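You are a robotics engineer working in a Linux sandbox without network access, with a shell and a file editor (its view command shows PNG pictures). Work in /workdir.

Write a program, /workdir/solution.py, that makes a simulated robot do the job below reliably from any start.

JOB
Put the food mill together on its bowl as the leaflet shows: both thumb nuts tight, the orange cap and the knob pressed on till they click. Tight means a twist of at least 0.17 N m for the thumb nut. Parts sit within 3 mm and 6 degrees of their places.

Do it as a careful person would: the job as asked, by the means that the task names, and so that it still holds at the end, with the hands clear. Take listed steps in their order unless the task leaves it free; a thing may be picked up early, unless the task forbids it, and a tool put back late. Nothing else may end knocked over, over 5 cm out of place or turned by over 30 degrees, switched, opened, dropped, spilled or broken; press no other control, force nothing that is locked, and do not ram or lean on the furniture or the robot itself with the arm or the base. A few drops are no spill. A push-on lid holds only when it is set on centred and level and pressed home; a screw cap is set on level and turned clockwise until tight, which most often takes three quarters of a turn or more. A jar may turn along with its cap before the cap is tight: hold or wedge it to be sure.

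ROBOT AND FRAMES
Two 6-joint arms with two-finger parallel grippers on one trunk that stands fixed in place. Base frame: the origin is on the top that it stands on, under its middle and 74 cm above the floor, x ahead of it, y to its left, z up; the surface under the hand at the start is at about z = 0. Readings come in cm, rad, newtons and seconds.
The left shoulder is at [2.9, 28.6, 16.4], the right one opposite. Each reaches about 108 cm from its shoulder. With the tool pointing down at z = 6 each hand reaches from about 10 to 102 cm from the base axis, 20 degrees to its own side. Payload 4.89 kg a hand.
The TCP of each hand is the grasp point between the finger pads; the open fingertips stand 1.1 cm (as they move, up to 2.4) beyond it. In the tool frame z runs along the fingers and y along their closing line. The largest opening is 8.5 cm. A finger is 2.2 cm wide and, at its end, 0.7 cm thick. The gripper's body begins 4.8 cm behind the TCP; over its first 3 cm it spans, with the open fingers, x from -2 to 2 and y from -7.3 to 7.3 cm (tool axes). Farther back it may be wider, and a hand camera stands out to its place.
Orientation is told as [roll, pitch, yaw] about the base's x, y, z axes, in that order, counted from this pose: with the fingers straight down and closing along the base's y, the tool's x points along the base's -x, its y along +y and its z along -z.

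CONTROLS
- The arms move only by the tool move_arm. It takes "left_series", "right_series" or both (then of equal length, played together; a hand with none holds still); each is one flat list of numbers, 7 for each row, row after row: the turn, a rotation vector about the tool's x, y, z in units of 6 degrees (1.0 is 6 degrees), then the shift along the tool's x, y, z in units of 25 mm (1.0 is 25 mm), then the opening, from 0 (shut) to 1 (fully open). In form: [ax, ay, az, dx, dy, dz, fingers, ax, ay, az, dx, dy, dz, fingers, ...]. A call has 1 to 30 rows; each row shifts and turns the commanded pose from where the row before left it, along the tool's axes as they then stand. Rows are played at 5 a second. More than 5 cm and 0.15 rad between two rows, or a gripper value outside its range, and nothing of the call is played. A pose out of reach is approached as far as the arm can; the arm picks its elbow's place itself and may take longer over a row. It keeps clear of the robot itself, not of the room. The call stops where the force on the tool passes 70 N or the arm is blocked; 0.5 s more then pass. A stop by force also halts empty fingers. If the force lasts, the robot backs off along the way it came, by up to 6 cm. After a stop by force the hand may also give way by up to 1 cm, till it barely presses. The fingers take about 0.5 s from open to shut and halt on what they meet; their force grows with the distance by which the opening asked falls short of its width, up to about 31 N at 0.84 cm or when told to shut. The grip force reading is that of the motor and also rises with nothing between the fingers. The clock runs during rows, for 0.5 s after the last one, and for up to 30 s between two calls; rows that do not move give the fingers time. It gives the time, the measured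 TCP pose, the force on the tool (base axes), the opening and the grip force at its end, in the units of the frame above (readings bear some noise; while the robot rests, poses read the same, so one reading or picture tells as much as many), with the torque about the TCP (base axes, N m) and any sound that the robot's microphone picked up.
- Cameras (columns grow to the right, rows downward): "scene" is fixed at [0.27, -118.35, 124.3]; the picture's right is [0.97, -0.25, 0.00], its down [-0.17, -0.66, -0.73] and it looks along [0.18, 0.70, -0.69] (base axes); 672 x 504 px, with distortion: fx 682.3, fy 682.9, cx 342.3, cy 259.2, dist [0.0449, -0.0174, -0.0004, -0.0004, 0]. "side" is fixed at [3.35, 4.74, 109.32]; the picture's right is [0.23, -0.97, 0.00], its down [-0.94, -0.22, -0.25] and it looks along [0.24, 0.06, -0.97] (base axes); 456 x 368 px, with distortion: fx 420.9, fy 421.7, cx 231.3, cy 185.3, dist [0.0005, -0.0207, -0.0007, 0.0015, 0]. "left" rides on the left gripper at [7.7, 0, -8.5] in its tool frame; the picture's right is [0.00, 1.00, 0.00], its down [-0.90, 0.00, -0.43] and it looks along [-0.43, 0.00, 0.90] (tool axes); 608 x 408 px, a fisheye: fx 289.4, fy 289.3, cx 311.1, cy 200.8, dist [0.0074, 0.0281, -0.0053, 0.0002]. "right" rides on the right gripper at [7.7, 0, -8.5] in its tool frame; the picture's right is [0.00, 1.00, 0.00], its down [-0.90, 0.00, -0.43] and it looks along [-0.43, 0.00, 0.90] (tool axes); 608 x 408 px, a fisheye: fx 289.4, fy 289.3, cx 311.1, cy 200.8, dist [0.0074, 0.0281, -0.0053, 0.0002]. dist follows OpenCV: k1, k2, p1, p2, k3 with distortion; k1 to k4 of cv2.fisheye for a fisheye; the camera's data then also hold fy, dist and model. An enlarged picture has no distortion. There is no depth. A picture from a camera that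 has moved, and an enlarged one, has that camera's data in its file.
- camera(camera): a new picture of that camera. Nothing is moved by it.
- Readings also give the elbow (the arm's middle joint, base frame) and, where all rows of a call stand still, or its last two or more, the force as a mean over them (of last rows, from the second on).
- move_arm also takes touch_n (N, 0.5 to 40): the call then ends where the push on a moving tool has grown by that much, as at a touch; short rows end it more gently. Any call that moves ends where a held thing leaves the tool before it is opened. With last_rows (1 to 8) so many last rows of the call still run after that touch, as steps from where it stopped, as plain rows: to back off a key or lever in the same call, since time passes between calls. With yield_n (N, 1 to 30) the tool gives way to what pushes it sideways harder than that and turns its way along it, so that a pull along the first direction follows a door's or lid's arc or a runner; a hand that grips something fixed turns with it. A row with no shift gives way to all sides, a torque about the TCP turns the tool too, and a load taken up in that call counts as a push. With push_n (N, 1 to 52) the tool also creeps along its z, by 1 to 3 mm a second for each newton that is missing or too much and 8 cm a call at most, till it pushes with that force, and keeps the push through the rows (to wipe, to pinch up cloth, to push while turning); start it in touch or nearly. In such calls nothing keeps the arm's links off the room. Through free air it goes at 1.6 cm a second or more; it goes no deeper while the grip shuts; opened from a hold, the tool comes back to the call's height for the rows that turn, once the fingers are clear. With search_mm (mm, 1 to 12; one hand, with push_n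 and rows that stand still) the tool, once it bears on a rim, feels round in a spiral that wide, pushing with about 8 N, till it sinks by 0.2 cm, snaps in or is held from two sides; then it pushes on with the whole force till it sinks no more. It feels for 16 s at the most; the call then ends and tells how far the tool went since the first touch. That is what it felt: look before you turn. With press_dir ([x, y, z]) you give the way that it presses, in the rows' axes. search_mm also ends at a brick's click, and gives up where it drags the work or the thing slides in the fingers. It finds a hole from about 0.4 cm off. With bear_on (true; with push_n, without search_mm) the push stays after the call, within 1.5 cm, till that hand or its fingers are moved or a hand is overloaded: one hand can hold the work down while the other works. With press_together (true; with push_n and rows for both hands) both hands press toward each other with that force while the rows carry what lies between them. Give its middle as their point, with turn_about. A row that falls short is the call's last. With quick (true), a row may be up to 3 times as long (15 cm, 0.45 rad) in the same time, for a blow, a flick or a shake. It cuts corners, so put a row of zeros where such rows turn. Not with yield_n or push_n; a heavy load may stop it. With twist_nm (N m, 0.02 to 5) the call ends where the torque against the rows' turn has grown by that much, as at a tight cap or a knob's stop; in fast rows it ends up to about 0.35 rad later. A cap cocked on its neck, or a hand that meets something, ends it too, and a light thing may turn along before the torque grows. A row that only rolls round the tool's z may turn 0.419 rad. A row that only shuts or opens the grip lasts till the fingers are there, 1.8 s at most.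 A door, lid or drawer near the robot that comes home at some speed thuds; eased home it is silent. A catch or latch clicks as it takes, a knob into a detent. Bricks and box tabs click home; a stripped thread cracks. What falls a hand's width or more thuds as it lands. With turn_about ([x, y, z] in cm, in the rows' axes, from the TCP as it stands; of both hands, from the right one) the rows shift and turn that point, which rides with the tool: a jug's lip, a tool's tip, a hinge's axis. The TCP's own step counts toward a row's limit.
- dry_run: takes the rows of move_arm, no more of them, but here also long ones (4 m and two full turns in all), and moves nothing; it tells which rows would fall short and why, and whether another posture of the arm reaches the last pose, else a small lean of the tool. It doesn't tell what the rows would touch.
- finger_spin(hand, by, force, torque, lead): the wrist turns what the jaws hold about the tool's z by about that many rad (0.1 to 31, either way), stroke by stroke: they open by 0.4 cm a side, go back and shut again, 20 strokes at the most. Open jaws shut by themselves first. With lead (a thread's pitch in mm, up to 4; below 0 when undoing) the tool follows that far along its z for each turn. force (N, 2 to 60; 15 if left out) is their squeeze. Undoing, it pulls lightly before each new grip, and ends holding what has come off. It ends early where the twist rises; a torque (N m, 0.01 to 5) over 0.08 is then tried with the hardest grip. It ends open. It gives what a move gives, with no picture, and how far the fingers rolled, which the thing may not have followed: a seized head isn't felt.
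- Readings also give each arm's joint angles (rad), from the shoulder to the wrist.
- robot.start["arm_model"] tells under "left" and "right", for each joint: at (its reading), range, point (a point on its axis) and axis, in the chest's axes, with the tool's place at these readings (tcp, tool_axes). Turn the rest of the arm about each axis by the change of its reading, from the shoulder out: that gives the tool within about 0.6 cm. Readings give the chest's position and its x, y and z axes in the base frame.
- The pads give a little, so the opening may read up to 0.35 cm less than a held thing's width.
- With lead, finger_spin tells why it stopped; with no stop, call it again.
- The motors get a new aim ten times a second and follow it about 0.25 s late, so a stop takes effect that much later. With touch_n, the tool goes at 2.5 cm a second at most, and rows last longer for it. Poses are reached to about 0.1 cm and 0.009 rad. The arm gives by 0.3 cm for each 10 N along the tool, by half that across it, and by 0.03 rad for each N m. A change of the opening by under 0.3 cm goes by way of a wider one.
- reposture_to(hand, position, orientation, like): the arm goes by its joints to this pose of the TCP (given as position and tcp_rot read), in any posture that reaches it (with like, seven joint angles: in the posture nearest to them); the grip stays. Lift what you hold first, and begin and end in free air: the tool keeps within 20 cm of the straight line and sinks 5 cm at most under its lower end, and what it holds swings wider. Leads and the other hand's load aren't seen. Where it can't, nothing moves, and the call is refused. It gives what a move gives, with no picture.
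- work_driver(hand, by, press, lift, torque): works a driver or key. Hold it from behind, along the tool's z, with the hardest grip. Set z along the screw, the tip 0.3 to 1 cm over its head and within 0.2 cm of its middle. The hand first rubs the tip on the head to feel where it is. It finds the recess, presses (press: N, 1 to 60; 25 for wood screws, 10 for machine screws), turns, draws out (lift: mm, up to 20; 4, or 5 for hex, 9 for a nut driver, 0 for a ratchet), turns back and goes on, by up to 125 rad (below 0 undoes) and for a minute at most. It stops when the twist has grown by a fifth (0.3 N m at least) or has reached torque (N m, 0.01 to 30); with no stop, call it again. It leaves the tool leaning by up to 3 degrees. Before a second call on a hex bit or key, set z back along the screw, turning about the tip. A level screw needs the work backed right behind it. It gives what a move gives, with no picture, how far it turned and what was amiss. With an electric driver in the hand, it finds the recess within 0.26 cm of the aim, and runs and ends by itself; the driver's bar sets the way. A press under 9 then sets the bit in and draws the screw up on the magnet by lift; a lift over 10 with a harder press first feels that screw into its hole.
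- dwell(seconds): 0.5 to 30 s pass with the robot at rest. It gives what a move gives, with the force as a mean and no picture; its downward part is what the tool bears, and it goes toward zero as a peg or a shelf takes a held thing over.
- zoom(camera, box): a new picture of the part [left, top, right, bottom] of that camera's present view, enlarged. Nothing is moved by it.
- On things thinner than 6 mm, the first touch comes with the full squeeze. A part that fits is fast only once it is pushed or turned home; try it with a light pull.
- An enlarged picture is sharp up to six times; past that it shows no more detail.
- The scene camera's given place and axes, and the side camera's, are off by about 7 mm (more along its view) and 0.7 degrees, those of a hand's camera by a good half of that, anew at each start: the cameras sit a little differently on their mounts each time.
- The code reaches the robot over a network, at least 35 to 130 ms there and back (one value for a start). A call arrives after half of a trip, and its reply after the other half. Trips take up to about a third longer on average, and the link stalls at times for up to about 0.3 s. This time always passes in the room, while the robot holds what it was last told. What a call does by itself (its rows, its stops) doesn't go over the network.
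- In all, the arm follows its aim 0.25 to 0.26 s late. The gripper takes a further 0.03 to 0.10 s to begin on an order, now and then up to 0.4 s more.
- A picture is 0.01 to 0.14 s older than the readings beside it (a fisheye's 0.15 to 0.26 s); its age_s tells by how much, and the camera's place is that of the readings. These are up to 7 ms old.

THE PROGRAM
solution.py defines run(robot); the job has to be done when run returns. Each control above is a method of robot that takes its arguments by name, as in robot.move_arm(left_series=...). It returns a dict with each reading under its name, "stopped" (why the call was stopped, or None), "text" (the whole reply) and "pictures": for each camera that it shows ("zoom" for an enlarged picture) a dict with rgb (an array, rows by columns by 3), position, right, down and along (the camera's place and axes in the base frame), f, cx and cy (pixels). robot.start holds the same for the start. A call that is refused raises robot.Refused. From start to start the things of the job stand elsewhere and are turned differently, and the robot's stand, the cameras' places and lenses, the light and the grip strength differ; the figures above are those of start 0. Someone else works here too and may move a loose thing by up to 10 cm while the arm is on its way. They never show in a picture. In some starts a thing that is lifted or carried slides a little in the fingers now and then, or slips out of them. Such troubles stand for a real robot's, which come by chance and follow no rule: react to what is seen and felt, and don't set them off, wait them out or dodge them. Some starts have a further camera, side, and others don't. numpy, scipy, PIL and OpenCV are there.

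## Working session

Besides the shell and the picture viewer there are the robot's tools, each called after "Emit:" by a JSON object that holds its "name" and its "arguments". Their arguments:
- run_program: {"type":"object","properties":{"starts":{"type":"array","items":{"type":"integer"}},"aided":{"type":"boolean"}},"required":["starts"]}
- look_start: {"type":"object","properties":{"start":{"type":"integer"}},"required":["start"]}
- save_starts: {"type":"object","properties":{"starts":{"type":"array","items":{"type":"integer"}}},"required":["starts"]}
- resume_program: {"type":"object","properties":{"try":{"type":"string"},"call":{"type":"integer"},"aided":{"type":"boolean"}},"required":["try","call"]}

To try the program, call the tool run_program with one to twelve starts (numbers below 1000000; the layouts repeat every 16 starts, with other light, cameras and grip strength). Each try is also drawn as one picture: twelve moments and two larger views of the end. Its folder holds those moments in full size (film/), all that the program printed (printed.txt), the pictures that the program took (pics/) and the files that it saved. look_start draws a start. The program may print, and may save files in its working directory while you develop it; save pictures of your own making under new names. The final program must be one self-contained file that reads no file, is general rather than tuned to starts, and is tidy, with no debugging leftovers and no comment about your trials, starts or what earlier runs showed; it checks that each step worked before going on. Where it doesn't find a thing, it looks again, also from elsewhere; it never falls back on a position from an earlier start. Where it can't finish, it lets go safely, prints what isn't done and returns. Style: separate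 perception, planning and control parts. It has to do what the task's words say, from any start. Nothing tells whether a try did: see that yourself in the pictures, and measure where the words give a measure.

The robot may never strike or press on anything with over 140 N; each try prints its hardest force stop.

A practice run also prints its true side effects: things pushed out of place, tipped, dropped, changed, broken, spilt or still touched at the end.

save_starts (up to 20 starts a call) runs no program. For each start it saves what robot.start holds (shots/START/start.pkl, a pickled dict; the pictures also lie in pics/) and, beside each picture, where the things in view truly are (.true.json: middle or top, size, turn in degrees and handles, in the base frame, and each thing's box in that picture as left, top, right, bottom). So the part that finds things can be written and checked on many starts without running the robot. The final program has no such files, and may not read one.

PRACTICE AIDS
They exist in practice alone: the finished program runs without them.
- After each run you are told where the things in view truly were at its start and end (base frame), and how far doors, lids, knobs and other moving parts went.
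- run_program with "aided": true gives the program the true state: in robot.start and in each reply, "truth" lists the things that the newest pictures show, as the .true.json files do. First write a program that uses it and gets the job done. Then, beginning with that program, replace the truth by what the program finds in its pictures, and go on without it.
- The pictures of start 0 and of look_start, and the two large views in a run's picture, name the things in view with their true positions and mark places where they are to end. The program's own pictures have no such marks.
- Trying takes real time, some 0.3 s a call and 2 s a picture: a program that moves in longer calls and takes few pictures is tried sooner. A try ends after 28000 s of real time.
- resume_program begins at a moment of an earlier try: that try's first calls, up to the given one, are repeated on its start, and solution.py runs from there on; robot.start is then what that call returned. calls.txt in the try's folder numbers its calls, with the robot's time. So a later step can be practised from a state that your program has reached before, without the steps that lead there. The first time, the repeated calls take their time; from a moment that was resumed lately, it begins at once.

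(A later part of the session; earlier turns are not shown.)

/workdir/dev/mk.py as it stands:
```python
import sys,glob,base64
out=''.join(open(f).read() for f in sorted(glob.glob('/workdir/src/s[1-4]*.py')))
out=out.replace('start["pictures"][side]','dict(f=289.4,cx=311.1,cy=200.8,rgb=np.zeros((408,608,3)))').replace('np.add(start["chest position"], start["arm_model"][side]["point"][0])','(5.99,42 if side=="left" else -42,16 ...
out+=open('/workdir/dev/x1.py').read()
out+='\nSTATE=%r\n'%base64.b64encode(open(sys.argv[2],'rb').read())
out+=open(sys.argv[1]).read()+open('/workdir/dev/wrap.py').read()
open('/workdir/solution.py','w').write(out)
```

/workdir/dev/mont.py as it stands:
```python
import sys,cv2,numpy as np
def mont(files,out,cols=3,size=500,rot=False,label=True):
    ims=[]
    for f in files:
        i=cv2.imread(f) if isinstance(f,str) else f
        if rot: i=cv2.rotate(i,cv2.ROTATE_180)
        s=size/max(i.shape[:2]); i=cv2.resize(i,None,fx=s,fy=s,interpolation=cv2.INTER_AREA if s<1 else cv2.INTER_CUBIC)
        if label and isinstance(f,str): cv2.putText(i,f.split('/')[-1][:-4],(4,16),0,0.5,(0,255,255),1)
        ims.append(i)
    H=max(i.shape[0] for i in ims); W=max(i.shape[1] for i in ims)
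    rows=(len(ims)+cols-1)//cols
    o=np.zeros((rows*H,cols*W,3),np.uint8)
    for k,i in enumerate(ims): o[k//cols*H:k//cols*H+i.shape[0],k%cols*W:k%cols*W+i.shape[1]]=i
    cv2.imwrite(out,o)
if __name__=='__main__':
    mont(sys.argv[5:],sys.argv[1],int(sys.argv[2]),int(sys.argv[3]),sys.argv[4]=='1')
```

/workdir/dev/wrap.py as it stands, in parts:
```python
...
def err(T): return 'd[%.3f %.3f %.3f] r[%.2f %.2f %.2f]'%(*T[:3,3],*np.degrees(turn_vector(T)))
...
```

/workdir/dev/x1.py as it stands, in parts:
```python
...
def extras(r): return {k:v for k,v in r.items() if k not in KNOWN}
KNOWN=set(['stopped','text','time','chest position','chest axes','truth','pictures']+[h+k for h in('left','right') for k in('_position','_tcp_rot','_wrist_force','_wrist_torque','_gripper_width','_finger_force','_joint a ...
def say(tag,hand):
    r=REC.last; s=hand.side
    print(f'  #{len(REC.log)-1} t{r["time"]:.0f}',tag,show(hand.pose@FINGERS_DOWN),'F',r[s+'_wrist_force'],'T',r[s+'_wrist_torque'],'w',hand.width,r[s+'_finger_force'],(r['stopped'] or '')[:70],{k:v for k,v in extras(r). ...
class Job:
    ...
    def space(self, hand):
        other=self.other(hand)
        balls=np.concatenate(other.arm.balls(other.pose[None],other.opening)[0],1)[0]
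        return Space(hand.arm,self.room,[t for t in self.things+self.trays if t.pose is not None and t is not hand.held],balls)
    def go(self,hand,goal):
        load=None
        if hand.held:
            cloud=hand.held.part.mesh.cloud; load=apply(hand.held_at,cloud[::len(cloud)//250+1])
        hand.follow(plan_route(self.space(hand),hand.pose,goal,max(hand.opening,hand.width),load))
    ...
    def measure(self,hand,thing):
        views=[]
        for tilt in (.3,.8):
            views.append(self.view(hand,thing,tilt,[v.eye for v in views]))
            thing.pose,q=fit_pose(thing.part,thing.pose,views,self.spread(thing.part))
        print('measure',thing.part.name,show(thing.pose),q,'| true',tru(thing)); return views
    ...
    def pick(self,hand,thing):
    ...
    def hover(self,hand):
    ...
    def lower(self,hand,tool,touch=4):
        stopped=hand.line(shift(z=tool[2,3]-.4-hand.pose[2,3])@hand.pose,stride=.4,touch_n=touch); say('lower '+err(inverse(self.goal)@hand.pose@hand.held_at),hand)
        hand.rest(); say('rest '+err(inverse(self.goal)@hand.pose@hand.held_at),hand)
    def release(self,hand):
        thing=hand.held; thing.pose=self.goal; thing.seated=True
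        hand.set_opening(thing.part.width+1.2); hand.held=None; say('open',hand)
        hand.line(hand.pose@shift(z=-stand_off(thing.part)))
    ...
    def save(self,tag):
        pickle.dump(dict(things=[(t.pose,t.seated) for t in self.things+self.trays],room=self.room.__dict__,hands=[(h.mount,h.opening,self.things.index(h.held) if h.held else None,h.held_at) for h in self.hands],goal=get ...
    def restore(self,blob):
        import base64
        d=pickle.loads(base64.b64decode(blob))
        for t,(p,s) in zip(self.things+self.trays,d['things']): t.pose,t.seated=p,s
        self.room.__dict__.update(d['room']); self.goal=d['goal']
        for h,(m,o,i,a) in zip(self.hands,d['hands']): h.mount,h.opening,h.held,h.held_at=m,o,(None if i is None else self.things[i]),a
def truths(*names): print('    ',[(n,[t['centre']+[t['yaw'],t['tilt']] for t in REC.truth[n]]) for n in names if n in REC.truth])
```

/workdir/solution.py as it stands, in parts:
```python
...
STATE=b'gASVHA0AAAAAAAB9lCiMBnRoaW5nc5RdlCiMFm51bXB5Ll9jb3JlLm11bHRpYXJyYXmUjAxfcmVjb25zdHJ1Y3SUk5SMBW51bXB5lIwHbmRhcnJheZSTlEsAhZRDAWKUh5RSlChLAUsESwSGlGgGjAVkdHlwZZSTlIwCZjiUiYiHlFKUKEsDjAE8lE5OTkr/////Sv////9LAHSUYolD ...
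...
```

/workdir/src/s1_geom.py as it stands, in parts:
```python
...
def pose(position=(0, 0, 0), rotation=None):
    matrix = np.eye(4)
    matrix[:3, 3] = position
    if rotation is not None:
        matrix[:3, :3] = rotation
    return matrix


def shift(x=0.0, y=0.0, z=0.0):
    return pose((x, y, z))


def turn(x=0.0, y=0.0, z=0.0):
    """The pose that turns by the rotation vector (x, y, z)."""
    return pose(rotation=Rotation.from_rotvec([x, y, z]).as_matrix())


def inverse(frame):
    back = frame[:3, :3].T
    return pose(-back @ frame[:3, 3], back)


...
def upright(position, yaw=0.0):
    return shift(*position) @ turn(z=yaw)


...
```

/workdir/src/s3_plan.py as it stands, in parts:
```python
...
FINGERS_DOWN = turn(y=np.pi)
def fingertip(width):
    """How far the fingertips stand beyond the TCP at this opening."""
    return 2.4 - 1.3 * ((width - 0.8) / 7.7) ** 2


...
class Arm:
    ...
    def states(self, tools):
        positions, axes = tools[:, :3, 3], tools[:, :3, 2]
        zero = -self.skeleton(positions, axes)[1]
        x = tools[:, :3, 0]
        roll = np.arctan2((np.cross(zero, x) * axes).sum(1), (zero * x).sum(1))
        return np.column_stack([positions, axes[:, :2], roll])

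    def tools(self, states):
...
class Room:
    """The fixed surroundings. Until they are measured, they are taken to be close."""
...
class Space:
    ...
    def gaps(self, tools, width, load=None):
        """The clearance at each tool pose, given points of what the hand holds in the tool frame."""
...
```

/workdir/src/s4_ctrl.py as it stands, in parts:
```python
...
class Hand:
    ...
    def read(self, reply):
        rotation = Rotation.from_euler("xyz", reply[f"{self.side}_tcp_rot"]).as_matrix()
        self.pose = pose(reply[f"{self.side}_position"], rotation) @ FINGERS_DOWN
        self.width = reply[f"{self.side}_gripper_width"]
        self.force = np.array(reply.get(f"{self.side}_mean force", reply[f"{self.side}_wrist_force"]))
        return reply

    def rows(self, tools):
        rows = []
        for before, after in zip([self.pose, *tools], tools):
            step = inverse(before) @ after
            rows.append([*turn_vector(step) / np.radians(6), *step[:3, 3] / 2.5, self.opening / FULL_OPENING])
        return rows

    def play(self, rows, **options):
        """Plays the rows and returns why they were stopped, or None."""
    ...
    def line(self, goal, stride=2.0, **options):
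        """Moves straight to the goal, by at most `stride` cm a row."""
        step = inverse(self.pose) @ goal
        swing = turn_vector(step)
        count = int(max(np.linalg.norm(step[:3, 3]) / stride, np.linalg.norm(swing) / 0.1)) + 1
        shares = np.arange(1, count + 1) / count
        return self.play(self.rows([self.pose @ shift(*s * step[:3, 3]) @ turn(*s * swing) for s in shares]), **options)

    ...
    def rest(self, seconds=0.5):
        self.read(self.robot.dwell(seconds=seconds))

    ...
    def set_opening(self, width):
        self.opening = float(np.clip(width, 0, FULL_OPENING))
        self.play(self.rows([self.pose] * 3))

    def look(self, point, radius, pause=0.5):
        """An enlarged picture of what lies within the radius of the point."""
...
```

Emit:
{"name": "resume_program", "arguments": {"try": "013_start0", "call": 258, "aided": true}}

```text
start 0: the program ran to its end; ended at 592 s after 10 calls; force stops 0; side effects: none; picture: runs/014_start0/film.png
truly, at the start (base frame, cm): puree bowl middle [27.5, 8.9, 3.5], turned 100.0 degrees; mill hopper middle [42.8, 44.4, 4.6], turned 131.0 degrees; sieve disc middle [35.6, 24.8, 1.7], turned -90.0 degrees; mill paddle middle [12.3, -10.9, 4.7], turned 161.0 degrees; spacer sleeve middle [25.8, -35.4, 1.8], turned -9.0 degrees; bridge bar middle [35.0, -18.0, 1.6], turned -90.0 degrees; mill crank middle [42.7, 1.8, 1.2], turned -59.0 degrees; thumb nut middle [50.6, -18.3, 0.8], turned 64.0 degrees; thumb nut middle [44.4, 12.8, 0.8], turned -160.0 degrees; shaft cap middle [30.6, -34.2, 0.8], turned 89.0 degrees; crank knob middle [26.9, -2.2, 1.7], turned 168.0 degrees; crank tray middle [38.0, -18.0, 1.2], turned -90.0 degrees; food mill leaflet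 middle [62.5, 7.4, 13.3], turned -91.0 degrees; hopper tray middle [39.6, 33.7, 0.6], turned -90.0 degrees
truly, at the end (base frame, cm): puree bowl middle [30.1, 14.7, 3.5], turned 43.0 degrees; mill hopper middle [32.5, 16.9, 9.4], turned 131.0 degrees; sieve disc middle [30.0, 14.6, 6.9], turned -166.0 degrees; mill paddle middle [30.8, 13.8, 10.6], turned 133.0 degrees; spacer sleeve middle [29.9, 14.6, 10.4], turned 14.0 degrees; bridge bar middle [30.0, 14.6, 12.5], turned 132.0 degrees; mill crank middle [42.7, 1.8, 1.2], turned -59.0 degrees; thumb nut middle [50.6, -18.3, 0.8], turned 64.0 degrees; thumb nut middle [35.1, 8.8, 13.6], turned 103.0 degrees; shaft cap middle [30.6, -34.2, 0.8], turned 89.0 degrees; crank knob middle [26.9, -2.2, 1.7], turned 168.0 degrees; food mill leaflet middle [62.5, 7.4, 13.3], turned -91.0 degrees; hopper tray middle [40.0, 35.1, 0.6], turned -92.0 degrees; crank tray middle [38.0, -18.0, 1.2], turned -90.0 degrees
 False], 'tcp': [43.28, 19.5, 14.98], 'tool_axes': [[-1.0, -0.0003, -0.0002], [-0.0003, 1.0, -0.0004], [0.0002, -0.0004, -1.0]]}, 'right': {'at': [0.31346, -0.0836, 0.0, 1.79507, 1.71304, 1.5708, 0.31346], 'range': [[-2.96706, 2.96706], [-1.65806, 1.95477], [0.0, 0.0], [0.03491, 2.86234], [-1.15192, 4.76475], [-2.96706, 2.96706], [-3.05433, 3.05433]], 'point': [[6.0, -42.0, 0.0], [1.74, -28.87, 0.0], [1.74, -28.87, 0.0], [2.41, -42.43, 42.36], [39.33, -30.46, 36.86], [35.41, -18.38, 36.86], [44.94, -15.29, 26.88]], 'axis': [[0.0, 0.0, 1.0], [-0.3084, 0.9513, 0.0], [0.0, 0.0, 0.0], [-0.3084, 0.9513, 0.0], [0.3084, -0.9513, 0.0], [-0.9513, -0.3084, -0.0016], [0.0016, 0.0005, -1.0]], 'slides': [False, False, False, False, False, False, False], 'tcp': [44.96, -15.28, 12.68], 'tool_axes': [[-1.0, -0.0001, -0.0016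], [-0.0001, 1.0, 0.0005], [0.0016, 0.0005, -1.0]]}}}
  #1 t494 level [35.51 8.87 15.68] lean(-0.2 -0.1) yaw -17.4 F [0.3, 0.3, 0.6] T [0.03, -0.02, 0.0] w 3.51 0.0  
  #2 t554 spin [35.64 8.86 15.39] lean(0.0 0.0) yaw -107.8 F [0.2, -0.1, 0.2] T [-0.04, 0.0, -0.04] w 3.56 0.0  {'fingers rolled': 17.279, 'strokes': 7}
None ['time: 554.0', 'fingers rolled: 17.279', 'strokes: 7']
     [('thumb nut', [[50.6, -18.3, 0.8, 64.0, 0], [35.6, 8.7, 13.6, -107.0, 0]]), ('mill hopper', [[28.0, 12.4, 9.4, 178.0, 0]]), ('puree bowl', [[27.8, 8.8, 3.5, 92.0, 0]])]
  #5 t578 spin [35.34 8.76 15.36] lean(0.0 0.1) yaw -23.8 F [-0.7, 0.1, 0.4] T [0.01, 0.03, 0.0] w 3.63 0.0 the twist at the wrist rose to the torque asked for {'fingers rolled': 1.728, 'strokes': 3}
the twist at the wrist rose to the torque asked for ['time: 578.4', 'fingers rolled: 1.728', 'strokes: 3', 'stopped: the twist at the wrist rose to the torque asked for']
     [('thumb nut', [[50.6, -18.3, 0.8, 64.0, 0], [35.3, 8.7, 13.6, 115.0, 0]]), ('mill hopper', [[31.5, 16.3, 9.4, 141.0, 0]]), ('puree bowl', [[29.3, 13.5, 3.5, 56.0, 0]])]
  #8 t591 spin [35.20 8.78 15.35] lean(0.4 -0.1) yaw -34.6 F [0.2, -0.1, -0.8] T [-0.03, 0.01, 0.03] w 3.5 0.0 the twist at the wrist rose to the torque asked for {'fingers rolled': 0.14, 'strokes': 2}
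the twist at the wrist rose to the torque asked for ['time: 590.9', 'fingers rolled: 0.14', 'strokes: 2', 'stopped: the twist at the wrist rose to the torque asked for']
     [('thumb nut', [[50.6, -18.3, 0.8, 64.0, 0], [35.1, 8.8, 13.6, 103.0, 0]]), ('mill hopper', [[32.5, 16.9, 9.4, 131.0, 0]]), ('puree bowl', [[30.1, 14.7, 3.5, 43.0, 0]])]
calls 11 pics 3 sim 592.0 cpu 0
```

```bash
cd /workdir; tail -11 runs/014_start0/calls.txt | cut -c1-200; cat >> dev/x1.py <<'E'
def handle_grips():
    return np.array([shift(0,-11.3,5.25)@turn(z=s*np.pi/2)@turn(y=-s*np.radians(p))@FINGERS_DOWN@shift(z=1.4-fingertip(2.2)) for s in (1,-1) for p in (45,60,30)])
def hold(job,hand):
    hop=job.things[1]; tools=hop.pose@handle_grips(); sp=job.space(hand)
    g=np.minimum(sp.gaps(tools,5),sp.gaps(tools@shift(z=-5),5)); print('hold gaps',g,hand.arm.states(tools)[:,5])
    tool=tools[np.argmax(g>.5)]; hand.opening=5
    job.go(hand,tool@shift(z=-5)); hand.line(tool,touch_n=5); say('at handle',hand); hand.set_opening(0); say('held',hand)
E
cat > dev/y5.py <<'E'
def run(robot):
    job=Job(robot); job.restore(STATE); L,R=job.hands; T=job.things; Room.SILL_DEPTH,Room.SILL_HEIGHTS=22,(35.5,38.5)
    R.held=None; R.opening=R.width; T[7].pose=job.goal; T[7].seated=True
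    T[1].pose=upright([27.88,8.93,5.22],np.radians(178))
    hold(job,L); truths('thumb nut','mill hopper','puree bowl')
    for by,tq in ((10,.25),(3,.25)):
        r=R.read(robot.finger_spin(hand='right',by=by,force=15,lead=1.0,torque=tq)); say('spin',R); L.read(r); say('  left',L)
        v=R.look(job.goal[:3,3],2.5); truths('thumb nut','mill hopper','puree bowl')
    R.set_opening(0); say('shut',R)
    for k in range(5):
        R.play([[0,0,.5,0,0,0,0]]*2,twist_nm=.2); say('twist',R)
        if abs(REC.last['right_wrist_torque'][2])>.25: break
    R.set_opening(3.6); say('open',R); v=R.look(job.goal[:3,3],2.5); truths('thumb nut','mill hopper','puree bowl')
    job.save('tight')
E
python3 dev/mk.py dev/y5.py runs/013_start0/state_39_on.pkl; grep -n "KNOWN=" dev/x1.py | cut -c1-80; sed -i "s/KNOWN=set(\['stopped',/KNOWN=set(['arm_model','stopped',/" dev/x1.py;  python3 dev/mk.py dev/y5.py runs/013_start0/state_39_on.pkl
```

```text
258 493.0 s dwell
259 494.2 s move_arm
260 554.0 s finger_spin
261 555.1 s dwell
262 555.2 s zoom
263 578.4 s finger_spin
264 579.5 s dwell
265 579.6 s zoom
266 590.9 s finger_spin
267 592.0 s dwell
268 592.1 s zoom
11:KNOWN=set(['stopped','text','time','chest position','chest axes','truth','pic
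```

Emit:
{"name": "resume_program", "arguments": {"try": "014_start0", "call": 261, "aided": true}}

```text
start 0: the program ran to its end; ended at 608 s after 18 calls; force stops 0; side effects: mill hopper is still touched; picture: runs/015_start0/film.png
truly, at the start (base frame, cm): puree bowl middle [27.5, 8.9, 3.5], turned 100.0 degrees; mill hopper middle [42.8, 44.4, 4.6], turned 131.0 degrees; sieve disc middle [35.6, 24.8, 1.7], turned -90.0 degrees; mill paddle middle [12.3, -10.9, 4.7], turned 161.0 degrees; spacer sleeve middle [25.8, -35.4, 1.8], turned -9.0 degrees; bridge bar middle [35.0, -18.0, 1.6], turned -90.0 degrees; mill crank middle [42.7, 1.8, 1.2], turned -59.0 degrees; thumb nut middle [50.6, -18.3, 0.8], turned 64.0 degrees; thumb nut middle [44.4, 12.8, 0.8], turned -160.0 degrees; shaft cap middle [30.6, -34.2, 0.8], turned 89.0 degrees; crank knob middle [26.9, -2.2, 1.7], turned 168.0 degrees; crank tray middle [38.0, -18.0, 1.2], turned -90.0 degrees; food mill leaflet middle [62.5, 7.4, 13.3], turned -91.0 degrees; hopper tray middle [39.6, 33.7, 0.6], turned -90.0 degrees
truly, at the end (base frame, cm): puree bowl middle [27.8, 8.8, 3.5], turned 92.0 degrees; mill hopper middle [27.9, 12.3, 9.4], turned 177.0 degrees; sieve disc middle [27.8, 9.0, 6.9], turned -120.0 degrees; mill paddle middle [28.9, 9.0, 10.6], turned 179.0 degrees; spacer sleeve middle [27.7, 9.0, 10.4], turned 60.0 degrees; bridge bar middle [27.8, 9.0, 12.5], turned 178.0 degrees; mill crank middle [42.7, 1.8, 1.2], turned -59.0 degrees; thumb nut middle [50.6, -18.3, 0.8], turned 64.0 degrees; thumb nut middle [35.4, 8.6, 13.6], turned 144.0 degrees; shaft cap middle [30.6, -34.2, 0.8], turned 89.0 degrees; crank knob middle [26.9, -2.2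, 1.7], turned 168.0 degrees; hopper tray middle [39.6, 33.7, 0.6], turned -90.0 degrees; food mill leaflet middle [62.5, 7.4, 13.3], turned -91.0 degrees; crank tray middle [38.0, -18.0, 1.2], turned -90.0 degrees
an(-0.3 0.2) yaw 16.4 F [-0.1, 0.5, 0.2] T [0.0, 0.02, -0.01] w 3.6 0.0 the twist at the wrist rose to the torque asked for {'fingers rolled': 1.501, 'strokes': 3}
  #4 t586   left [28.20 20.51 11.18] lean(1.1 28.3) yaw -92.1 F [0.1, -0.8, 1.0] T [0.04, -0.05, -0.02] w 2.2 30.8 the twist at the wrist rose to the torque asked for {'fingers rolled': 1.501, 'strokes': 3}
     [('thumb nut', [[50.6, -18.3, 0.8, 64.0, 0], [35.5, 8.6, 13.6, 151.0, 0]]), ('mill hopper', [[27.9, 12.3, 9.4, 178.0, 0]]), ('puree bowl', [[27.8, 8.8, 3.5, 92.0, 0]])]
  #7 t598 spin [35.57 8.66 15.24] lean(-0.4 0.0) yaw 12.9 F [-0.9, 0.1, -0.5] T [0.04, 0.0, 0.01] w 3.52 0.1 the twist at the wrist rose to the torque asked for {'fingers rolled': 0.035, 'strokes': 2}
  #7 t598   left [28.19 20.50 11.18] lean(1.1 28.4) yaw -92.1 F [0.4, -0.9, 0.1] T [0.0, -0.01, -0.05] w 2.2 30.6 the twist at the wrist rose to the torque asked for {'fingers rolled': 0.035, 'strokes': 2}
     [('thumb nut', [[50.6, -18.3, 0.8, 64.0, 0], [35.4, 8.6, 13.6, 148.0, 0]]), ('mill hopper', [[27.9, 12.3, 9.4, 178.0, 0]]), ('puree bowl', [[27.8, 8.8, 3.5, 92.0, 0]])]
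  #10 t600 shut [35.57 8.67 15.25] lean(-0.4 0.0) yaw 12.9 F [-0.5, 0.5, 0.6] T [-0.01, -0.14, 0.19] w 2.33 30.8  
  #11 t601 twist [35.58 8.67 15.25] lean(-0.3 0.1) yaw 11.9 F [1.9, 1.7, 0.2] T [-0.03, -0.08, -0.16] w 2.33 30.9 stopped in row 2 (right hand): the torque grew by the amount asked; th 
  #12 t602 twist [35.56 8.66 15.24] lean(-0.3 0.1) yaw 10.7 F [0.9, 0.5, 0.0] T [0.01, 0.07, -0.18] w 2.33 31.2 stopped in row 2 (right hand): the torque grew by the amount asked; th 
  #13 t603 twist [35.56 8.65 15.24] lean(-0.3 0.1) yaw 10.0 F [1.2, 0.3, -0.4] T [0.07, -0.09, -0.21] w 2.33 30.8 stopped in row 2 (right hand): the torque grew by the amount asked; th 
  #14 t604 twist [35.55 8.64 15.24] lean(-0.3 0.1) yaw 8.9 F [1.7, 0.7, -0.3] T [0.05, -0.11, -0.21] w 2.33 31.0 stopped in row 2 (right hand): the torque grew by the amount asked; th 
  #15 t605 twist [35.57 8.61 15.24] lean(-0.3 0.1) yaw 8.1 F [0.5, 1.2, -0.2] T [-0.14, 0.11, -0.06] w 2.33 30.9 stopped in row 2 (right hand): the torque grew by the amount asked; th 
  #16 t606 open [35.58 8.61 15.23] lean(-0.3 0.1) yaw 8.5 F [0.5, 0.4, 0.3] T [-0.03, -0.02, 0.01] w 3.58 0.0  
     [('thumb nut', [[50.6, -18.3, 0.8, 64.0, 0], [35.4, 8.6, 13.6, 144.0, 0]]), ('mill hopper', [[27.9, 12.3, 9.4, 177.0, 0]]), ('puree bowl', [[27.8, 8.8, 3.5, 92.0, 0]])]
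SAVED 18 tight
calls 19 pics 3 sim 607.4 cpu 1
```

```bash
cd /workdir; tail -3 runs/015_start0/calls.txt; cat > dev/y6.py <<'E'
def run(robot):
    job=Job(robot); job.restore(STATE); L,R=job.hands; T=job.things; Room.SILL_DEPTH,Room.SILL_HEIGHTS=22,(35.5,38.5)
    for by,tq in ((3,.3),(3,.35),(3,.4),(3,.5),(3,.7),(3,1.2)):
        r=R.read(robot.finger_spin(hand='right',by=by,force=15,lead=1.0,torque=tq)); say('spin %s'%tq,R)
        v=R.look(job.goal[:3,3],2.5); truths('thumb nut','mill hopper')
E
python3 dev/mk.py dev/y6.py runs/015_start0/state_18_tight.pkl
```

```text
277 606.4 s move_arm
278 607.4 s dwell
279 607.5 s zoom
```

Emit:
{"name": "resume_program", "arguments": {"try": "015_start0", "call": 278, "aided": true}}

```text
start 0: the program ran to its end; ended at 729 s after 18 calls; force stops 0; side effects: mill hopper is still touched; picture: runs/016_start0/film.png
truly, at the start (base frame, cm): puree bowl middle [27.5, 8.9, 3.5], turned 100.0 degrees; mill hopper middle [42.8, 44.4, 4.6], turned 131.0 degrees; sieve disc middle [35.6, 24.8, 1.7], turned -90.0 degrees; mill paddle middle [12.3, -10.9, 4.7], turned 161.0 degrees; spacer sleeve middle [25.8, -35.4, 1.8], turned -9.0 degrees; bridge bar middle [35.0, -18.0, 1.6], turned -90.0 degrees; mill crank middle [42.7, 1.8, 1.2], turned -59.0 degrees; thumb nut middle [50.6, -18.3, 0.8], turned 64.0 degrees; thumb nut middle [44.4, 12.8, 0.8], turned -160.0 degrees; shaft cap middle [30.6, -34.2, 0.8], turned 89.0 degrees; crank knob middle [26.9, -2.2, 1.7], turned 168.0 degrees; crank tray middle [38.0, -18.0, 1.2], turned -90.0 degrees; food mill leaflet middle [62.5, 7.4, 13.3], turned -91.0 degrees; hopper tray middle [39.6, 33.7, 0.6], turned -90.0 degrees
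truly, at the end (base frame, cm): puree bowl middle [27.7, 8.9, 3.5], turned 92.0 degrees; mill hopper middle [27.8, 12.4, 9.4], turned 177.0 degrees; sieve disc middle [27.7, 9.0, 6.9], turned -121.0 degrees; mill paddle middle [28.8, 9.0, 10.6], turned 178.0 degrees; spacer sleeve middle [27.6, 9.0, 10.4], turned 59.0 degrees; bridge bar middle [27.7, 9.0, 12.5], turned 177.0 degrees; mill crank middle [42.7, 1.8, 1.2], turned -59.0 degrees; thumb nut middle [50.6, -18.3, 0.8], turned 64.0 degrees; thumb nut middle [35.3, 8.5, 13.6], turned 118.0 degrees; shaft cap middle [30.6, -34.2, 0.8], turned 89.0 degrees; crank knob middle [26.9, -2.2, 1.7], turned 168.0 degrees; hopper tray middle [39.6, 33.7, 0.6], turned -90.0 degrees; food mill leaflet middle [62.5, 7.4, 13.3], turned -91.0 degrees; crank tray middle [38.0, -18.0, 1.2], turned -90.0 degrees
  #1 t619 spin 0.3 [35.58 8.61 15.21] lean(-0.3 0.1) yaw 5.3 F [0.0, 0.9, -0.1] T [0.03, -0.02, 0.0] w 3.52 0.0 the twist at the wrist rose to the torque asked for {'fingers rolled': 0.017, 'strokes': 2}
     [('thumb nut', [[50.6, -18.3, 0.8, 64.0, 0], [35.4, 8.6, 13.6, 141.0, 0]]), ('mill hopper', [[27.9, 12.4, 9.4, 177.0, 0]])]
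  #4 t632 spin 0.35 [35.61 8.57 15.22] lean(-0.4 0.1) yaw -0.6 F [-0.2, -0.3, 0.2] T [0.0, -0.04, 0.0] w 3.52 0.0 the twist at the wrist rose to the torque asked for {'fingers rolled': 0.017, 'strokes': 2}
     [('thumb nut', [[50.6, -18.3, 0.8, 64.0, 0], [35.4, 8.6, 13.6, 138.0, 0]]), ('mill hopper', [[27.8, 12.4, 9.4, 177.0, 0]])]
  #7 t650 spin 0.4 [35.33 8.54 15.21] lean(-0.3 0.1) yaw -52.2 F [-0.8, -0.1, 0.5] T [0.0, 0.04, -0.03] w 3.55 0.1  {'fingers rolled': 3.002, 'strokes': 3}
     [('thumb nut', [[50.6, -18.3, 0.8, 64.0, 0], [35.3, 8.6, 13.6, 132.0, 0]]), ('mill hopper', [[27.8, 12.4, 9.4, 177.0, 0]])]
  #10 t686 spin 0.5 [35.27 8.56 15.20] lean(-0.1 0.3) yaw -42.5 F [0.0, 0.4, 0.1] T [0.05, 0.01, 0.0] w 3.58 0.1  {'fingers rolled': 3.002, 'strokes': 4}
     [('thumb nut', [[50.6, -18.3, 0.8, 64.0, 0], [35.3, 8.6, 13.6, 123.0, 0]]), ('mill hopper', [[27.8, 12.4, 9.4, 177.0, 0]])]
  #13 t706 spin 0.7 [35.28 8.40 15.21] lean(-0.1 0.4) yaw -94.1 F [1.1, -0.9, -0.3] T [0.03, -0.03, -0.03] w 3.55 0.0  {'fingers rolled': 3.002, 'strokes': 2}
     [('thumb nut', [[50.6, -18.3, 0.8, 64.0, 0], [35.3, 8.5, 13.6, 122.0, 0]]), ('mill hopper', [[27.8, 12.4, 9.4, 177.0, 0]])]
  #16 t728 spin 1.2 [35.26 8.45 15.22] lean(-0.3 0.4) yaw -86.1 F [0.2, -0.2, -0.2] T [0.02, -0.02, -0.01] w 3.55 0.1  {'fingers rolled': 3.002, 'strokes': 3}
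     [('thumb nut', [[50.6, -18.3, 0.8, 64.0, 0], [35.3, 8.5, 13.6, 118.0, 0]]), ('mill hopper', [[27.8, 12.4, 9.4, 177.0, 0]])]
calls 19 pics 6 sim 729.1 cpu 1
```

```bash
cd /workdir; cat > dev/y7.py <<'E'
def run(robot):
    job=Job(robot); job.restore(STATE); L,R=job.hands; T=job.things; Room.SILL_DEPTH,Room.SILL_HEIGHTS=22,(35.5,38.5)
    R.line(R.pose@shift(z=-5))
    T[1].pose=upright([27.8,8.9,5.22],np.radians(177))
    for t in T[2:6]: t.pose=t.host.pose@t.seat
    T[7].pose=T[1].pose@T[7].seat
    job.pick(R,T[8]); tool=job.hover(R); job.save('hover'); job.lower(R,tool,3); job.save('on')
    v=R.look(job.goal[:3,3],4); truths('mill crank','mill paddle','mill hopper')
E
python3 dev/mk.py dev/y7.py runs/015_start0/state_18_tight.pkl
```

```text
(no output)
```

Emit:
{"name": "resume_program", "arguments": {"try": "015_start0", "call": 278, "aided": true}}

```text
start 0: the program ran to its end; ended at 647 s after 28 calls; force stops 0; side effects: mill hopper is still touched; mill crank is still touched; picture: runs/017_start0/film.png
truly, at the start (base frame, cm): puree bowl middle [27.5, 8.9, 3.5], turned 100.0 degrees; mill hopper middle [42.8, 44.4, 4.6], turned 131.0 degrees; sieve disc middle [35.6, 24.8, 1.7], turned -90.0 degrees; mill paddle middle [12.3, -10.9, 4.7], turned 161.0 degrees; spacer sleeve middle [25.8, -35.4, 1.8], turned -9.0 degrees; bridge bar middle [35.0, -18.0, 1.6], turned -90.0 degrees; mill crank middle [42.7, 1.8, 1.2], turned -59.0 degrees; thumb nut middle [50.6, -18.3, 0.8], turned 64.0 degrees; thumb nut middle [44.4, 12.8, 0.8], turned -160.0 degrees; shaft cap middle [30.6, -34.2, 0.8], turned 89.0 degrees; crank knob middle [26.9, -2.2, 1.7], turned 168.0 degrees; crank tray middle [38.0, -18.0, 1.2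], turned -90.0 degrees; food mill leaflet middle [62.5, 7.4, 13.3], turned -91.0 degrees; hopper tray middle [39.6, 33.7, 0.6], turned -90.0 degrees
truly, at the end (base frame, cm): puree bowl middle [27.8, 8.8, 3.5], turned 92.0 degrees; mill hopper middle [27.8, 12.4, 9.4], turned 177.0 degrees; sieve disc middle [27.8, 9.0, 6.9], turned -120.0 degrees; mill paddle middle [28.9, 8.9, 10.6], turned 177.0 degrees; spacer sleeve middle [27.7, 9.0, 10.4], turned 58.0 degrees; bridge bar middle [27.7, 9.0, 12.5], turned 177.0 degrees; mill crank middle [25.2, 9.2, 15.6], turned 176.0 degrees; thumb nut middle [50.6, -18.3, 0.8], turned 64.0 degrees; thumb nut middle [35.4, 8.6, 13.6], turned 144.0 degrees; shaft cap middle [30.6, -34.2, 0.8], turned 89.0 degrees; crank knob middle [26.9, -2.2, 1.7], turned 168.0 degrees; hopper tray middle [39.6, 33.7, 0.6], turned -90.0 degrees; crank tray middle [38.0, -18.0, 1.2], turned -90.0 degrees; food mill leaflet middle [62.5, 7.4, 13.3], turned -91.0 degrees
measure crank [41.43 3.96 0.10] lean(2.3 -7.1) yaw -58.7 [0.714 0.758] | true [41.43 3.91 0.07] lean(3.6 -6.0) yaw -59.0
  grip cost 27.260124297510842 34.87874658583478
  pre [41.41 3.96 0.11] lean(3.0 -7.1) yaw -58.5 [0.719 0.744 0.737]
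  #12 t626 down d[0.022 -0.069 0.025] r[0.24 0.22 0.13] [41.84 3.30 2.55] lean(10.3 -19.3) yaw 121.7 F [0.6, -0.2, 0.6] T [0.0, 0.03, 0.02] w 3.91 0.0  
  #13 t627 shut [41.85 3.30 2.68] lean(10.4 -19.2) yaw 121.7 F [-0.6, -1.0, 6.1] T [-0.07, 0.05, -0.01] w 2.25 30.4  
  #14 t628 lift [41.84 3.28 5.64] lean(10.3 -19.4) yaw 121.7 F [-0.3, 1.4, -0.4] T [0.02, 0.02, 0.0] w 2.25 30.4  
  in hand lifted d[-0.079 0.003 0.049] r[0.45 -0.22 0.21] [0.734] [41.41 4.10 3.00] lean(2.7 -7.6) yaw -58.8 | true [41.43 3.91 2.97] lean(3.6 -6.0) yaw -59.0
  in hand hover d[0.020 -0.007 0.001] r[-0.52 1.22 0.54] [0.709] [27.72 8.89 16.82] lean(1.4 -0.7) yaw 177.0 | true [27.62 8.88 16.92] lean(-1.0 0.1) yaw 177.0
  host paddle d[0.048 -0.167 -0.007] r[0.07 0.81 2.35] [27.76 9.07 5.91] lean(-0.8 0.1) yaw 179.4 [0.836] | true [27.75 9.02 5.92] lean(0.0 0.0) yaw 179.0
  #24 t642 hover d[0.247 -0.012 0.675] r[0.31 -0.14 0.32] [27.07 9.10 18.69] lean(-15.7 1.3) yaw -2.7 F [-0.5, 0.6, -0.4] T [-0.03, 0.01, 0.0] w 2.25 30.9  
SAVED 24 hover
  #25 t644 lower d[0.043 0.060 1.375] r[0.21 0.20 -0.40] [27.07 9.07 16.88] lean(-15.7 1.3) yaw -2.7 F [0.7, -0.4, -0.2] T [0.0, -0.05, -0.01] w 2.25 31.1 stopped in row 6 (right hand): the force on the tool changed by as muc 
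  #26 t645 rest d[0.043 0.060 1.375] r[0.21 0.20 -0.40] [27.07 9.07 16.88] lean(-15.7 1.3) yaw -2.7 F [-0.2, -0.1, -1.0] T [-0.02, -0.04, -0.01] w 2.25 30.8  
SAVED 26 on
     [('mill crank', [[25.2, 9.2, 15.6, 176.0, 1]]), ('mill paddle', [[28.9, 8.9, 10.6, 177.0, 1]]), ('mill hopper', [[27.8, 12.4, 9.4, 177.0, 0]])]
calls 29 pics 7 sim 646.5 cpu 4
```

```bash
cd /workdir; tail -4 runs/017_start0/calls.txt; cat > dev/y8.py <<'E'
def run(robot):
    job=Job(robot); job.restore(STATE); L,R=job.hands; T=job.things; Room.SILL_DEPTH,Room.SILL_HEIGHTS=22,(35.5,38.5)
    def rep(tag): R.rest(); say(tag+' '+err(inverse(job.goal)@R.pose@R.held_at),R); v=R.look(job.goal[:3,3],4,pause=0); truths('mill crank','mill paddle','mill hopper')
    down=(-R.pose[2,:3]).tolist()
    R.play(R.rows([R.pose]*3),push_n=8,search_mm=3,press_dir=down); say('search',R); rep('after')
E
python3 dev/mk.py dev/y8.py runs/017_start0/state_26_on.pkl; python3 dev/mont.py v/a.png 2 600 1 $(ls runs/017_start0/pics/*zoom.png | tail -4)
```

```text
303 644.3 s move_arm
304 645.4 s dwell
305 646.5 s dwell
306 646.6 s zoom
```

Emit:
{"name": "resume_program", "arguments": {"try": "017_start0", "call": 304, "aided": true}}

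```text
start 0: the program ran to its end; ended at 658 s after 3 calls; force stops 0; side effects: mill hopper is still touched; mill crank is still touched; picture: runs/018_start0/film.png
truly, at the start (base frame, cm): puree bowl middle [27.5, 8.9, 3.5], turned 100.0 degrees; mill hopper middle [42.8, 44.4, 4.6], turned 131.0 degrees; sieve disc middle [35.6, 24.8, 1.7], turned -90.0 degrees; mill paddle middle [12.3, -10.9, 4.7], turned 161.0 degrees; spacer sleeve middle [25.8, -35.4, 1.8], turned -9.0 degrees; bridge bar middle [35.0, -18.0, 1.6], turned -90.0 degrees; mill crank middle [42.7, 1.8, 1.2], turned -59.0 degrees; thumb nut middle [50.6, -18.3, 0.8], turned 64.0 degrees; thumb nut middle [44.4, 12.8, 0.8], turned -160.0 degrees; shaft cap middle [30.6, -34.2, 0.8], turned 89.0 degrees; crank knob middle [26.9, -2.2, 1.7], turned 168.0 degrees; crank tray middle [38.0, -18.0, 1.2], turned -90.0 degrees; food mill leaflet middle [62.5, 7.4, 13.3], turned -91.0 degrees; hopper tray middle [39.6, 33.7, 0.6], turned -90.0 degrees
truly, at the end (base frame, cm): puree bowl middle [27.7, 8.9, 3.5], turned 91.0 degrees; mill hopper middle [27.9, 12.2, 9.4], turned 178.0 degrees; sieve disc middle [27.9, 8.8, 6.9], turned -120.0 degrees; mill paddle middle [29.0, 8.7, 10.6], turned 178.0 degrees; spacer sleeve middle [27.8, 8.8, 10.4], turned 59.0 degrees; bridge bar middle [27.9, 8.8, 12.5], turned 178.0 degrees; mill crank middle [25.6, 8.8, 14.2], turned 177.0 degrees; thumb nut middle [50.6, -18.3, 0.8], turned 64.0 degrees; thumb nut middle [35.5, 8.5, 13.6], turned 144.0 degrees; shaft cap middle [30.6, -34.2, 0.8], turned 89.0 degrees; crank knob middle [26.9, -2.2, 1.7], turned 168.0 degrees; hopper tray middle [39.6, 33.7, 0.6], turned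 -90.0 degrees; crank tray middle [38.0, -18.0, 1.2], turned -90.0 degrees; food mill leaflet middle [62.5, 7.4, 13.3], turned -91.0 degrees
  #1 t656 search [27.49 8.70 15.42] lean(-15.8 0.4) yaw -2.6 F [-0.7, 0.5, 0.7] T [-0.02, 0.03, -0.01] w 2.23 30.8 stopped in row 3 (right hand): it sank and bears again, or is held fro {'the right tool went since the first touch': [0.36, -0.32, 0.0]}
  #2 t658 after d[-0.396 0.366 -0.075] r[-0.62 0.19 -0.05] [27.49 8.70 15.43] lean(-15.8 0.4) yaw -2.6 F [-0.6, 1.0, 0.4] T [0.02, 0.0, 0.0] w 2.23 30.8  
     [('mill crank', [[25.6, 8.8, 14.2, 177.0, 1]]), ('mill paddle', [[29.0, 8.7, 10.6, 178.0, 2]]), ('mill hopper', [[27.9, 12.2, 9.4, 178.0, 0]])]
calls 4 pics 1 sim 657.7 cpu 0
```

View /workdir/v/a.png

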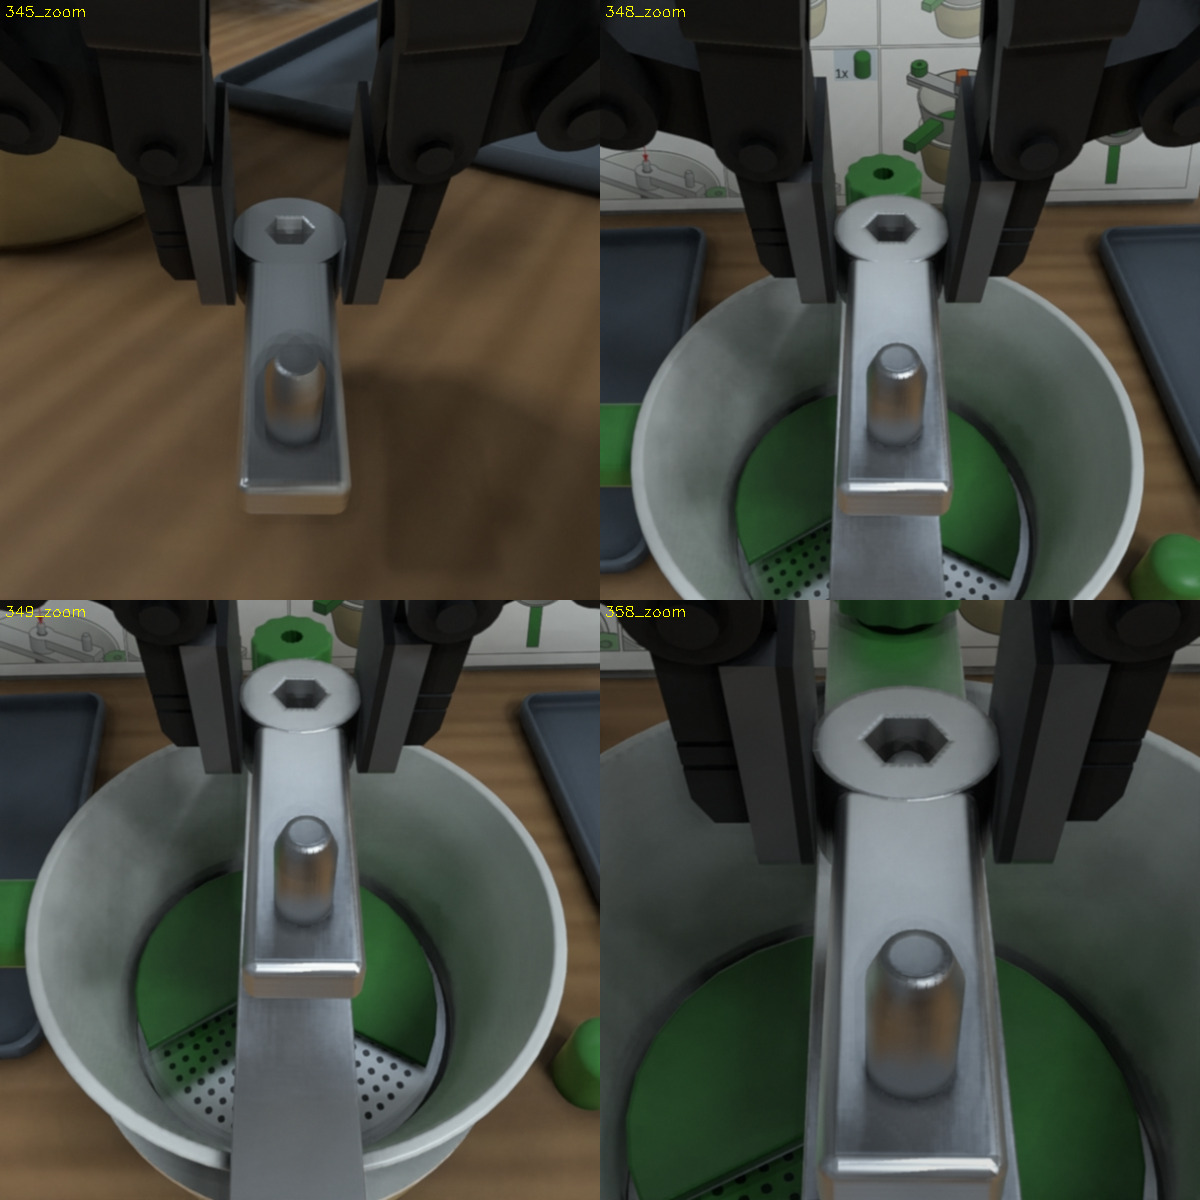

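```bash
cd /workdir; tail -3 runs/018_start0/calls.txt; cat > dev/y9.py <<'E'
def run(robot):
    job=Job(robot); job.restore(STATE); L,R=job.hands; T=job.things; Room.SILL_DEPTH,Room.SILL_HEIGHTS=22,(35.5,38.5)
    job.release(R); job.measure(R,T[8])
    def rep(tag): R.rest(); say(tag+' '+err(inverse(job.goal)@R.pose@R.held_at),R); v=R.look(job.goal[:3,3],3,pause=0); truths('shaft cap','crank knob','mill crank','mill hopper')
    for k in (9,10):
        job.pick(R,T[k]); tool=job.hover(R); job.lower(R,tool,3); job.save('on'); rep('touch')
        down=(-R.pose[2,:3]).tolist()
        for f in (8,14,20,28,36):
            R.play(R.rows([R.pose]*8),push_n=f,press_dir=down); say('push %d '%f+err(inverse(job.goal)@R.pose@R.held_at),R)
            if 'click' in REC.last['text']: break
        rep('after'); job.release(R); job.measure(R,T[k])
E
python3 dev/mk.py dev/y9.py runs/017_start0/state_26_on.pkl
```

```text
305 656.5 s move_arm
306 657.7 s dwell
307 657.8 s zoom
```

Emit:
{"name": "resume_program", "arguments": {"try": "018_start0", "call": 306, "aided": true}}

```text
start 0: the program ran to its end; ended at 789 s after 92 calls; force stops 0; side effects: mill hopper is still touched; picture: runs/019_start0/film.png
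truly, at the start (base frame, cm): puree bowl middle [27.5, 8.9, 3.5], turned 100.0 degrees; mill hopper middle [42.8, 44.4, 4.6], turned 131.0 degrees; sieve disc middle [35.6, 24.8, 1.7], turned -90.0 degrees; mill paddle middle [12.3, -10.9, 4.7], turned 161.0 degrees; spacer sleeve middle [25.8, -35.4, 1.8], turned -9.0 degrees; bridge bar middle [35.0, -18.0, 1.6], turned -90.0 degrees; mill crank middle [42.7, 1.8, 1.2], turned -59.0 degrees; thumb nut middle [50.6, -18.3, 0.8], turned 64.0 degrees; thumb nut middle [44.4, 12.8, 0.8], turned -160.0 degrees; shaft cap middle [30.6, -34.2, 0.8], turned 89.0 degrees; crank knob middle [26.9, -2.2, 1.7], turned 168.0 degrees; crank tray middle [38.0, -18.0, 1.2], turned -90.0 degrees; food mill leaflet middle [62.5, 7.4, 13.3], turned -91.0 degrees; hopper tray middle [39.6, 33.7, 0.6], turned -90.0 degrees
truly, at the end (base frame, cm): puree bowl middle [27.7, 8.9, 3.5], turned 91.0 degrees; mill hopper middle [27.9, 12.2, 9.4], turned 178.0 degrees; sieve disc middle [27.9, 8.9, 6.9], turned -121.0 degrees; mill paddle middle [29.0, 8.9, 10.6], turned 179.0 degrees; spacer sleeve middle [27.8, 8.8, 10.4], turned 60.0 degrees; bridge bar middle [27.8, 8.8, 12.5], turned 178.0 degrees; mill crank middle [25.4, 8.9, 14.1], turned 179.0 degrees; thumb nut middle [50.6, -18.3, 0.8], turned 64.0 degrees; thumb nut middle [35.5, 8.5, 13.6], turned 145.0 degrees; shaft cap middle [27.7, 8.8, 15.2], turned 145.0 degrees; crank knob middle [23.0, 8.9, 15.6], turned 176.0 degrees; hopper tray middle [39.6, 33.7, 0.6], turned -90.0 degrees; food mill leaflet middle [62.5, 7.4, 13.3], turned -91.0 degrees; crank tray middle [38.0, -18.0, 1.2], turned -90.0 degrees
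2 0.003] r[-0.81 0.37 1.00] [27.83 8.83 12.84] lean(-1.9 -0.2) yaw 179.6 [0.6] | true [27.77 8.76 12.80] lean(-3.0 0.1) yaw 179.0
  #73 t763 hover d[0.243 -0.064 0.779] r[-0.09 0.14 -0.14] [23.00 8.46 19.05] lean(-7.9 -11.8) yaw 59.0 F [-0.3, 0.1, 0.5] T [0.01, -0.01, -0.03] w 2.39 30.7  
  #74 t765 lower d[0.094 0.039 -0.135] r[0.10 -0.12 0.16] [22.87 8.50 16.83] lean(-7.9 -11.8) yaw 59.0 F [0.6, -0.4, 0.7] T [-0.01, -0.05, -0.02] w 2.39 30.4 stopped in row 7 (right hand): the force on the tool changed by as muc 
  #75 t766 rest d[0.094 0.039 -0.135] r[0.10 -0.12 0.16] [22.87 8.50 16.83] lean(-7.9 -11.8) yaw 59.0 F [0.6, -0.1, 1.5] T [0.04, -0.02, 0.0] w 2.39 31.2  
SAVED 75 on
  #76 t767 touch d[0.094 0.039 -0.135] r[0.10 -0.12 0.16] [22.87 8.50 16.83] lean(-7.9 -11.8) yaw 59.0 F [0.4, 0.3, 0.0] T [0.01, 0.0, 0.02] w 2.39 30.9  
     [('shaft cap', [[27.7, 8.8, 15.2, 147.0, 2]]), ('crank knob', [[23.0, 8.7, 15.6, 178.0, 2]]), ('mill crank', [[25.3, 8.7, 14.1, -178.0, 6]]), ('mill hopper', [[27.9, 12.2, 9.4, 178.0, 0]])]
  #78 t770 push 8 d[0.072 -0.043 -0.253] r[-0.14 0.15 0.13] [22.88 8.57 16.71] lean(-8.2 -12.1) yaw 59.0 F [-1.8, -1.6, 8.3] T [0.02, -0.07, 0.01] w 2.39 30.7  
  #79 t772 push 14 d[0.073 -0.042 -0.271] r[-0.32 0.31 0.17] [22.87 8.56 16.69] lean(-8.3 -12.2) yaw 59.1 F [-0.6, 0.3, 14.9] T [0.05, -0.14, 0.04] w 2.39 30.7  
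  #80 t774 push 20 d[0.053 -0.080 -0.299] r[-0.46 0.52 0.14] [22.88 8.59 16.66] lean(-8.5 -12.4) yaw 59.1 F [-1.4, -0.4, 19.8] T [0.08, -0.19, -0.02] w 2.39 31.1  
  #81 t776 push 28 d[0.048 -0.124 -0.397] r[-0.55 0.83 0.08] [22.87 8.63 16.56] lean(-8.9 -12.4) yaw 59.1 F [-3.3, -1.7, 27.1] T [0.0, -0.28, 0.02] w 2.39 31.2  
  #82 t778 push 36 d[-0.012 -0.078 -0.746] r[-0.22 1.40 0.13] [22.90 8.60 16.21] lean(-9.4 -12.1) yaw 59.3 F [-3.7, -4.3, 34.4] T [-0.31, -0.58, -0.07] w 2.39 29.8  {'heard': 'snap'}
  #83 t779 after d[-0.012 -0.078 -0.746] r[-0.22 1.40 0.13] [22.90 8.60 16.21] lean(-9.4 -12.1) yaw 59.3 F [-3.6, -3.6, 35.5] T [-0.29, -0.65, 0.03] w 2.39 30.9  
     [('shaft cap', [[27.8, 8.8, 15.2, 145.0, 2]]), ('crank knob', [[23.0, 8.8, 15.4, 176.0, 4]]), ('mill crank', [[25.4, 8.8, 14.0, 179.0, 7]]), ('mill hopper', [[27.9, 12.2, 9.4, 178.0, 0]])]
  #85 t782 open [22.88 8.67 16.36] lean(-9.6 -12.2) yaw 59.3 F [-0.1, -0.2, 0.6] T [-0.06, -0.02, 0.02] w 3.69 0.0  
measure knob [23.14 8.96 13.99] lean(-4.5 -2.8) yaw 178.5 [0.793 0.657] | true [23.00 8.90 13.95] lean(0.0 0.0) yaw 176.0
calls 93 pics 22 sim 789.2 cpu 10
```

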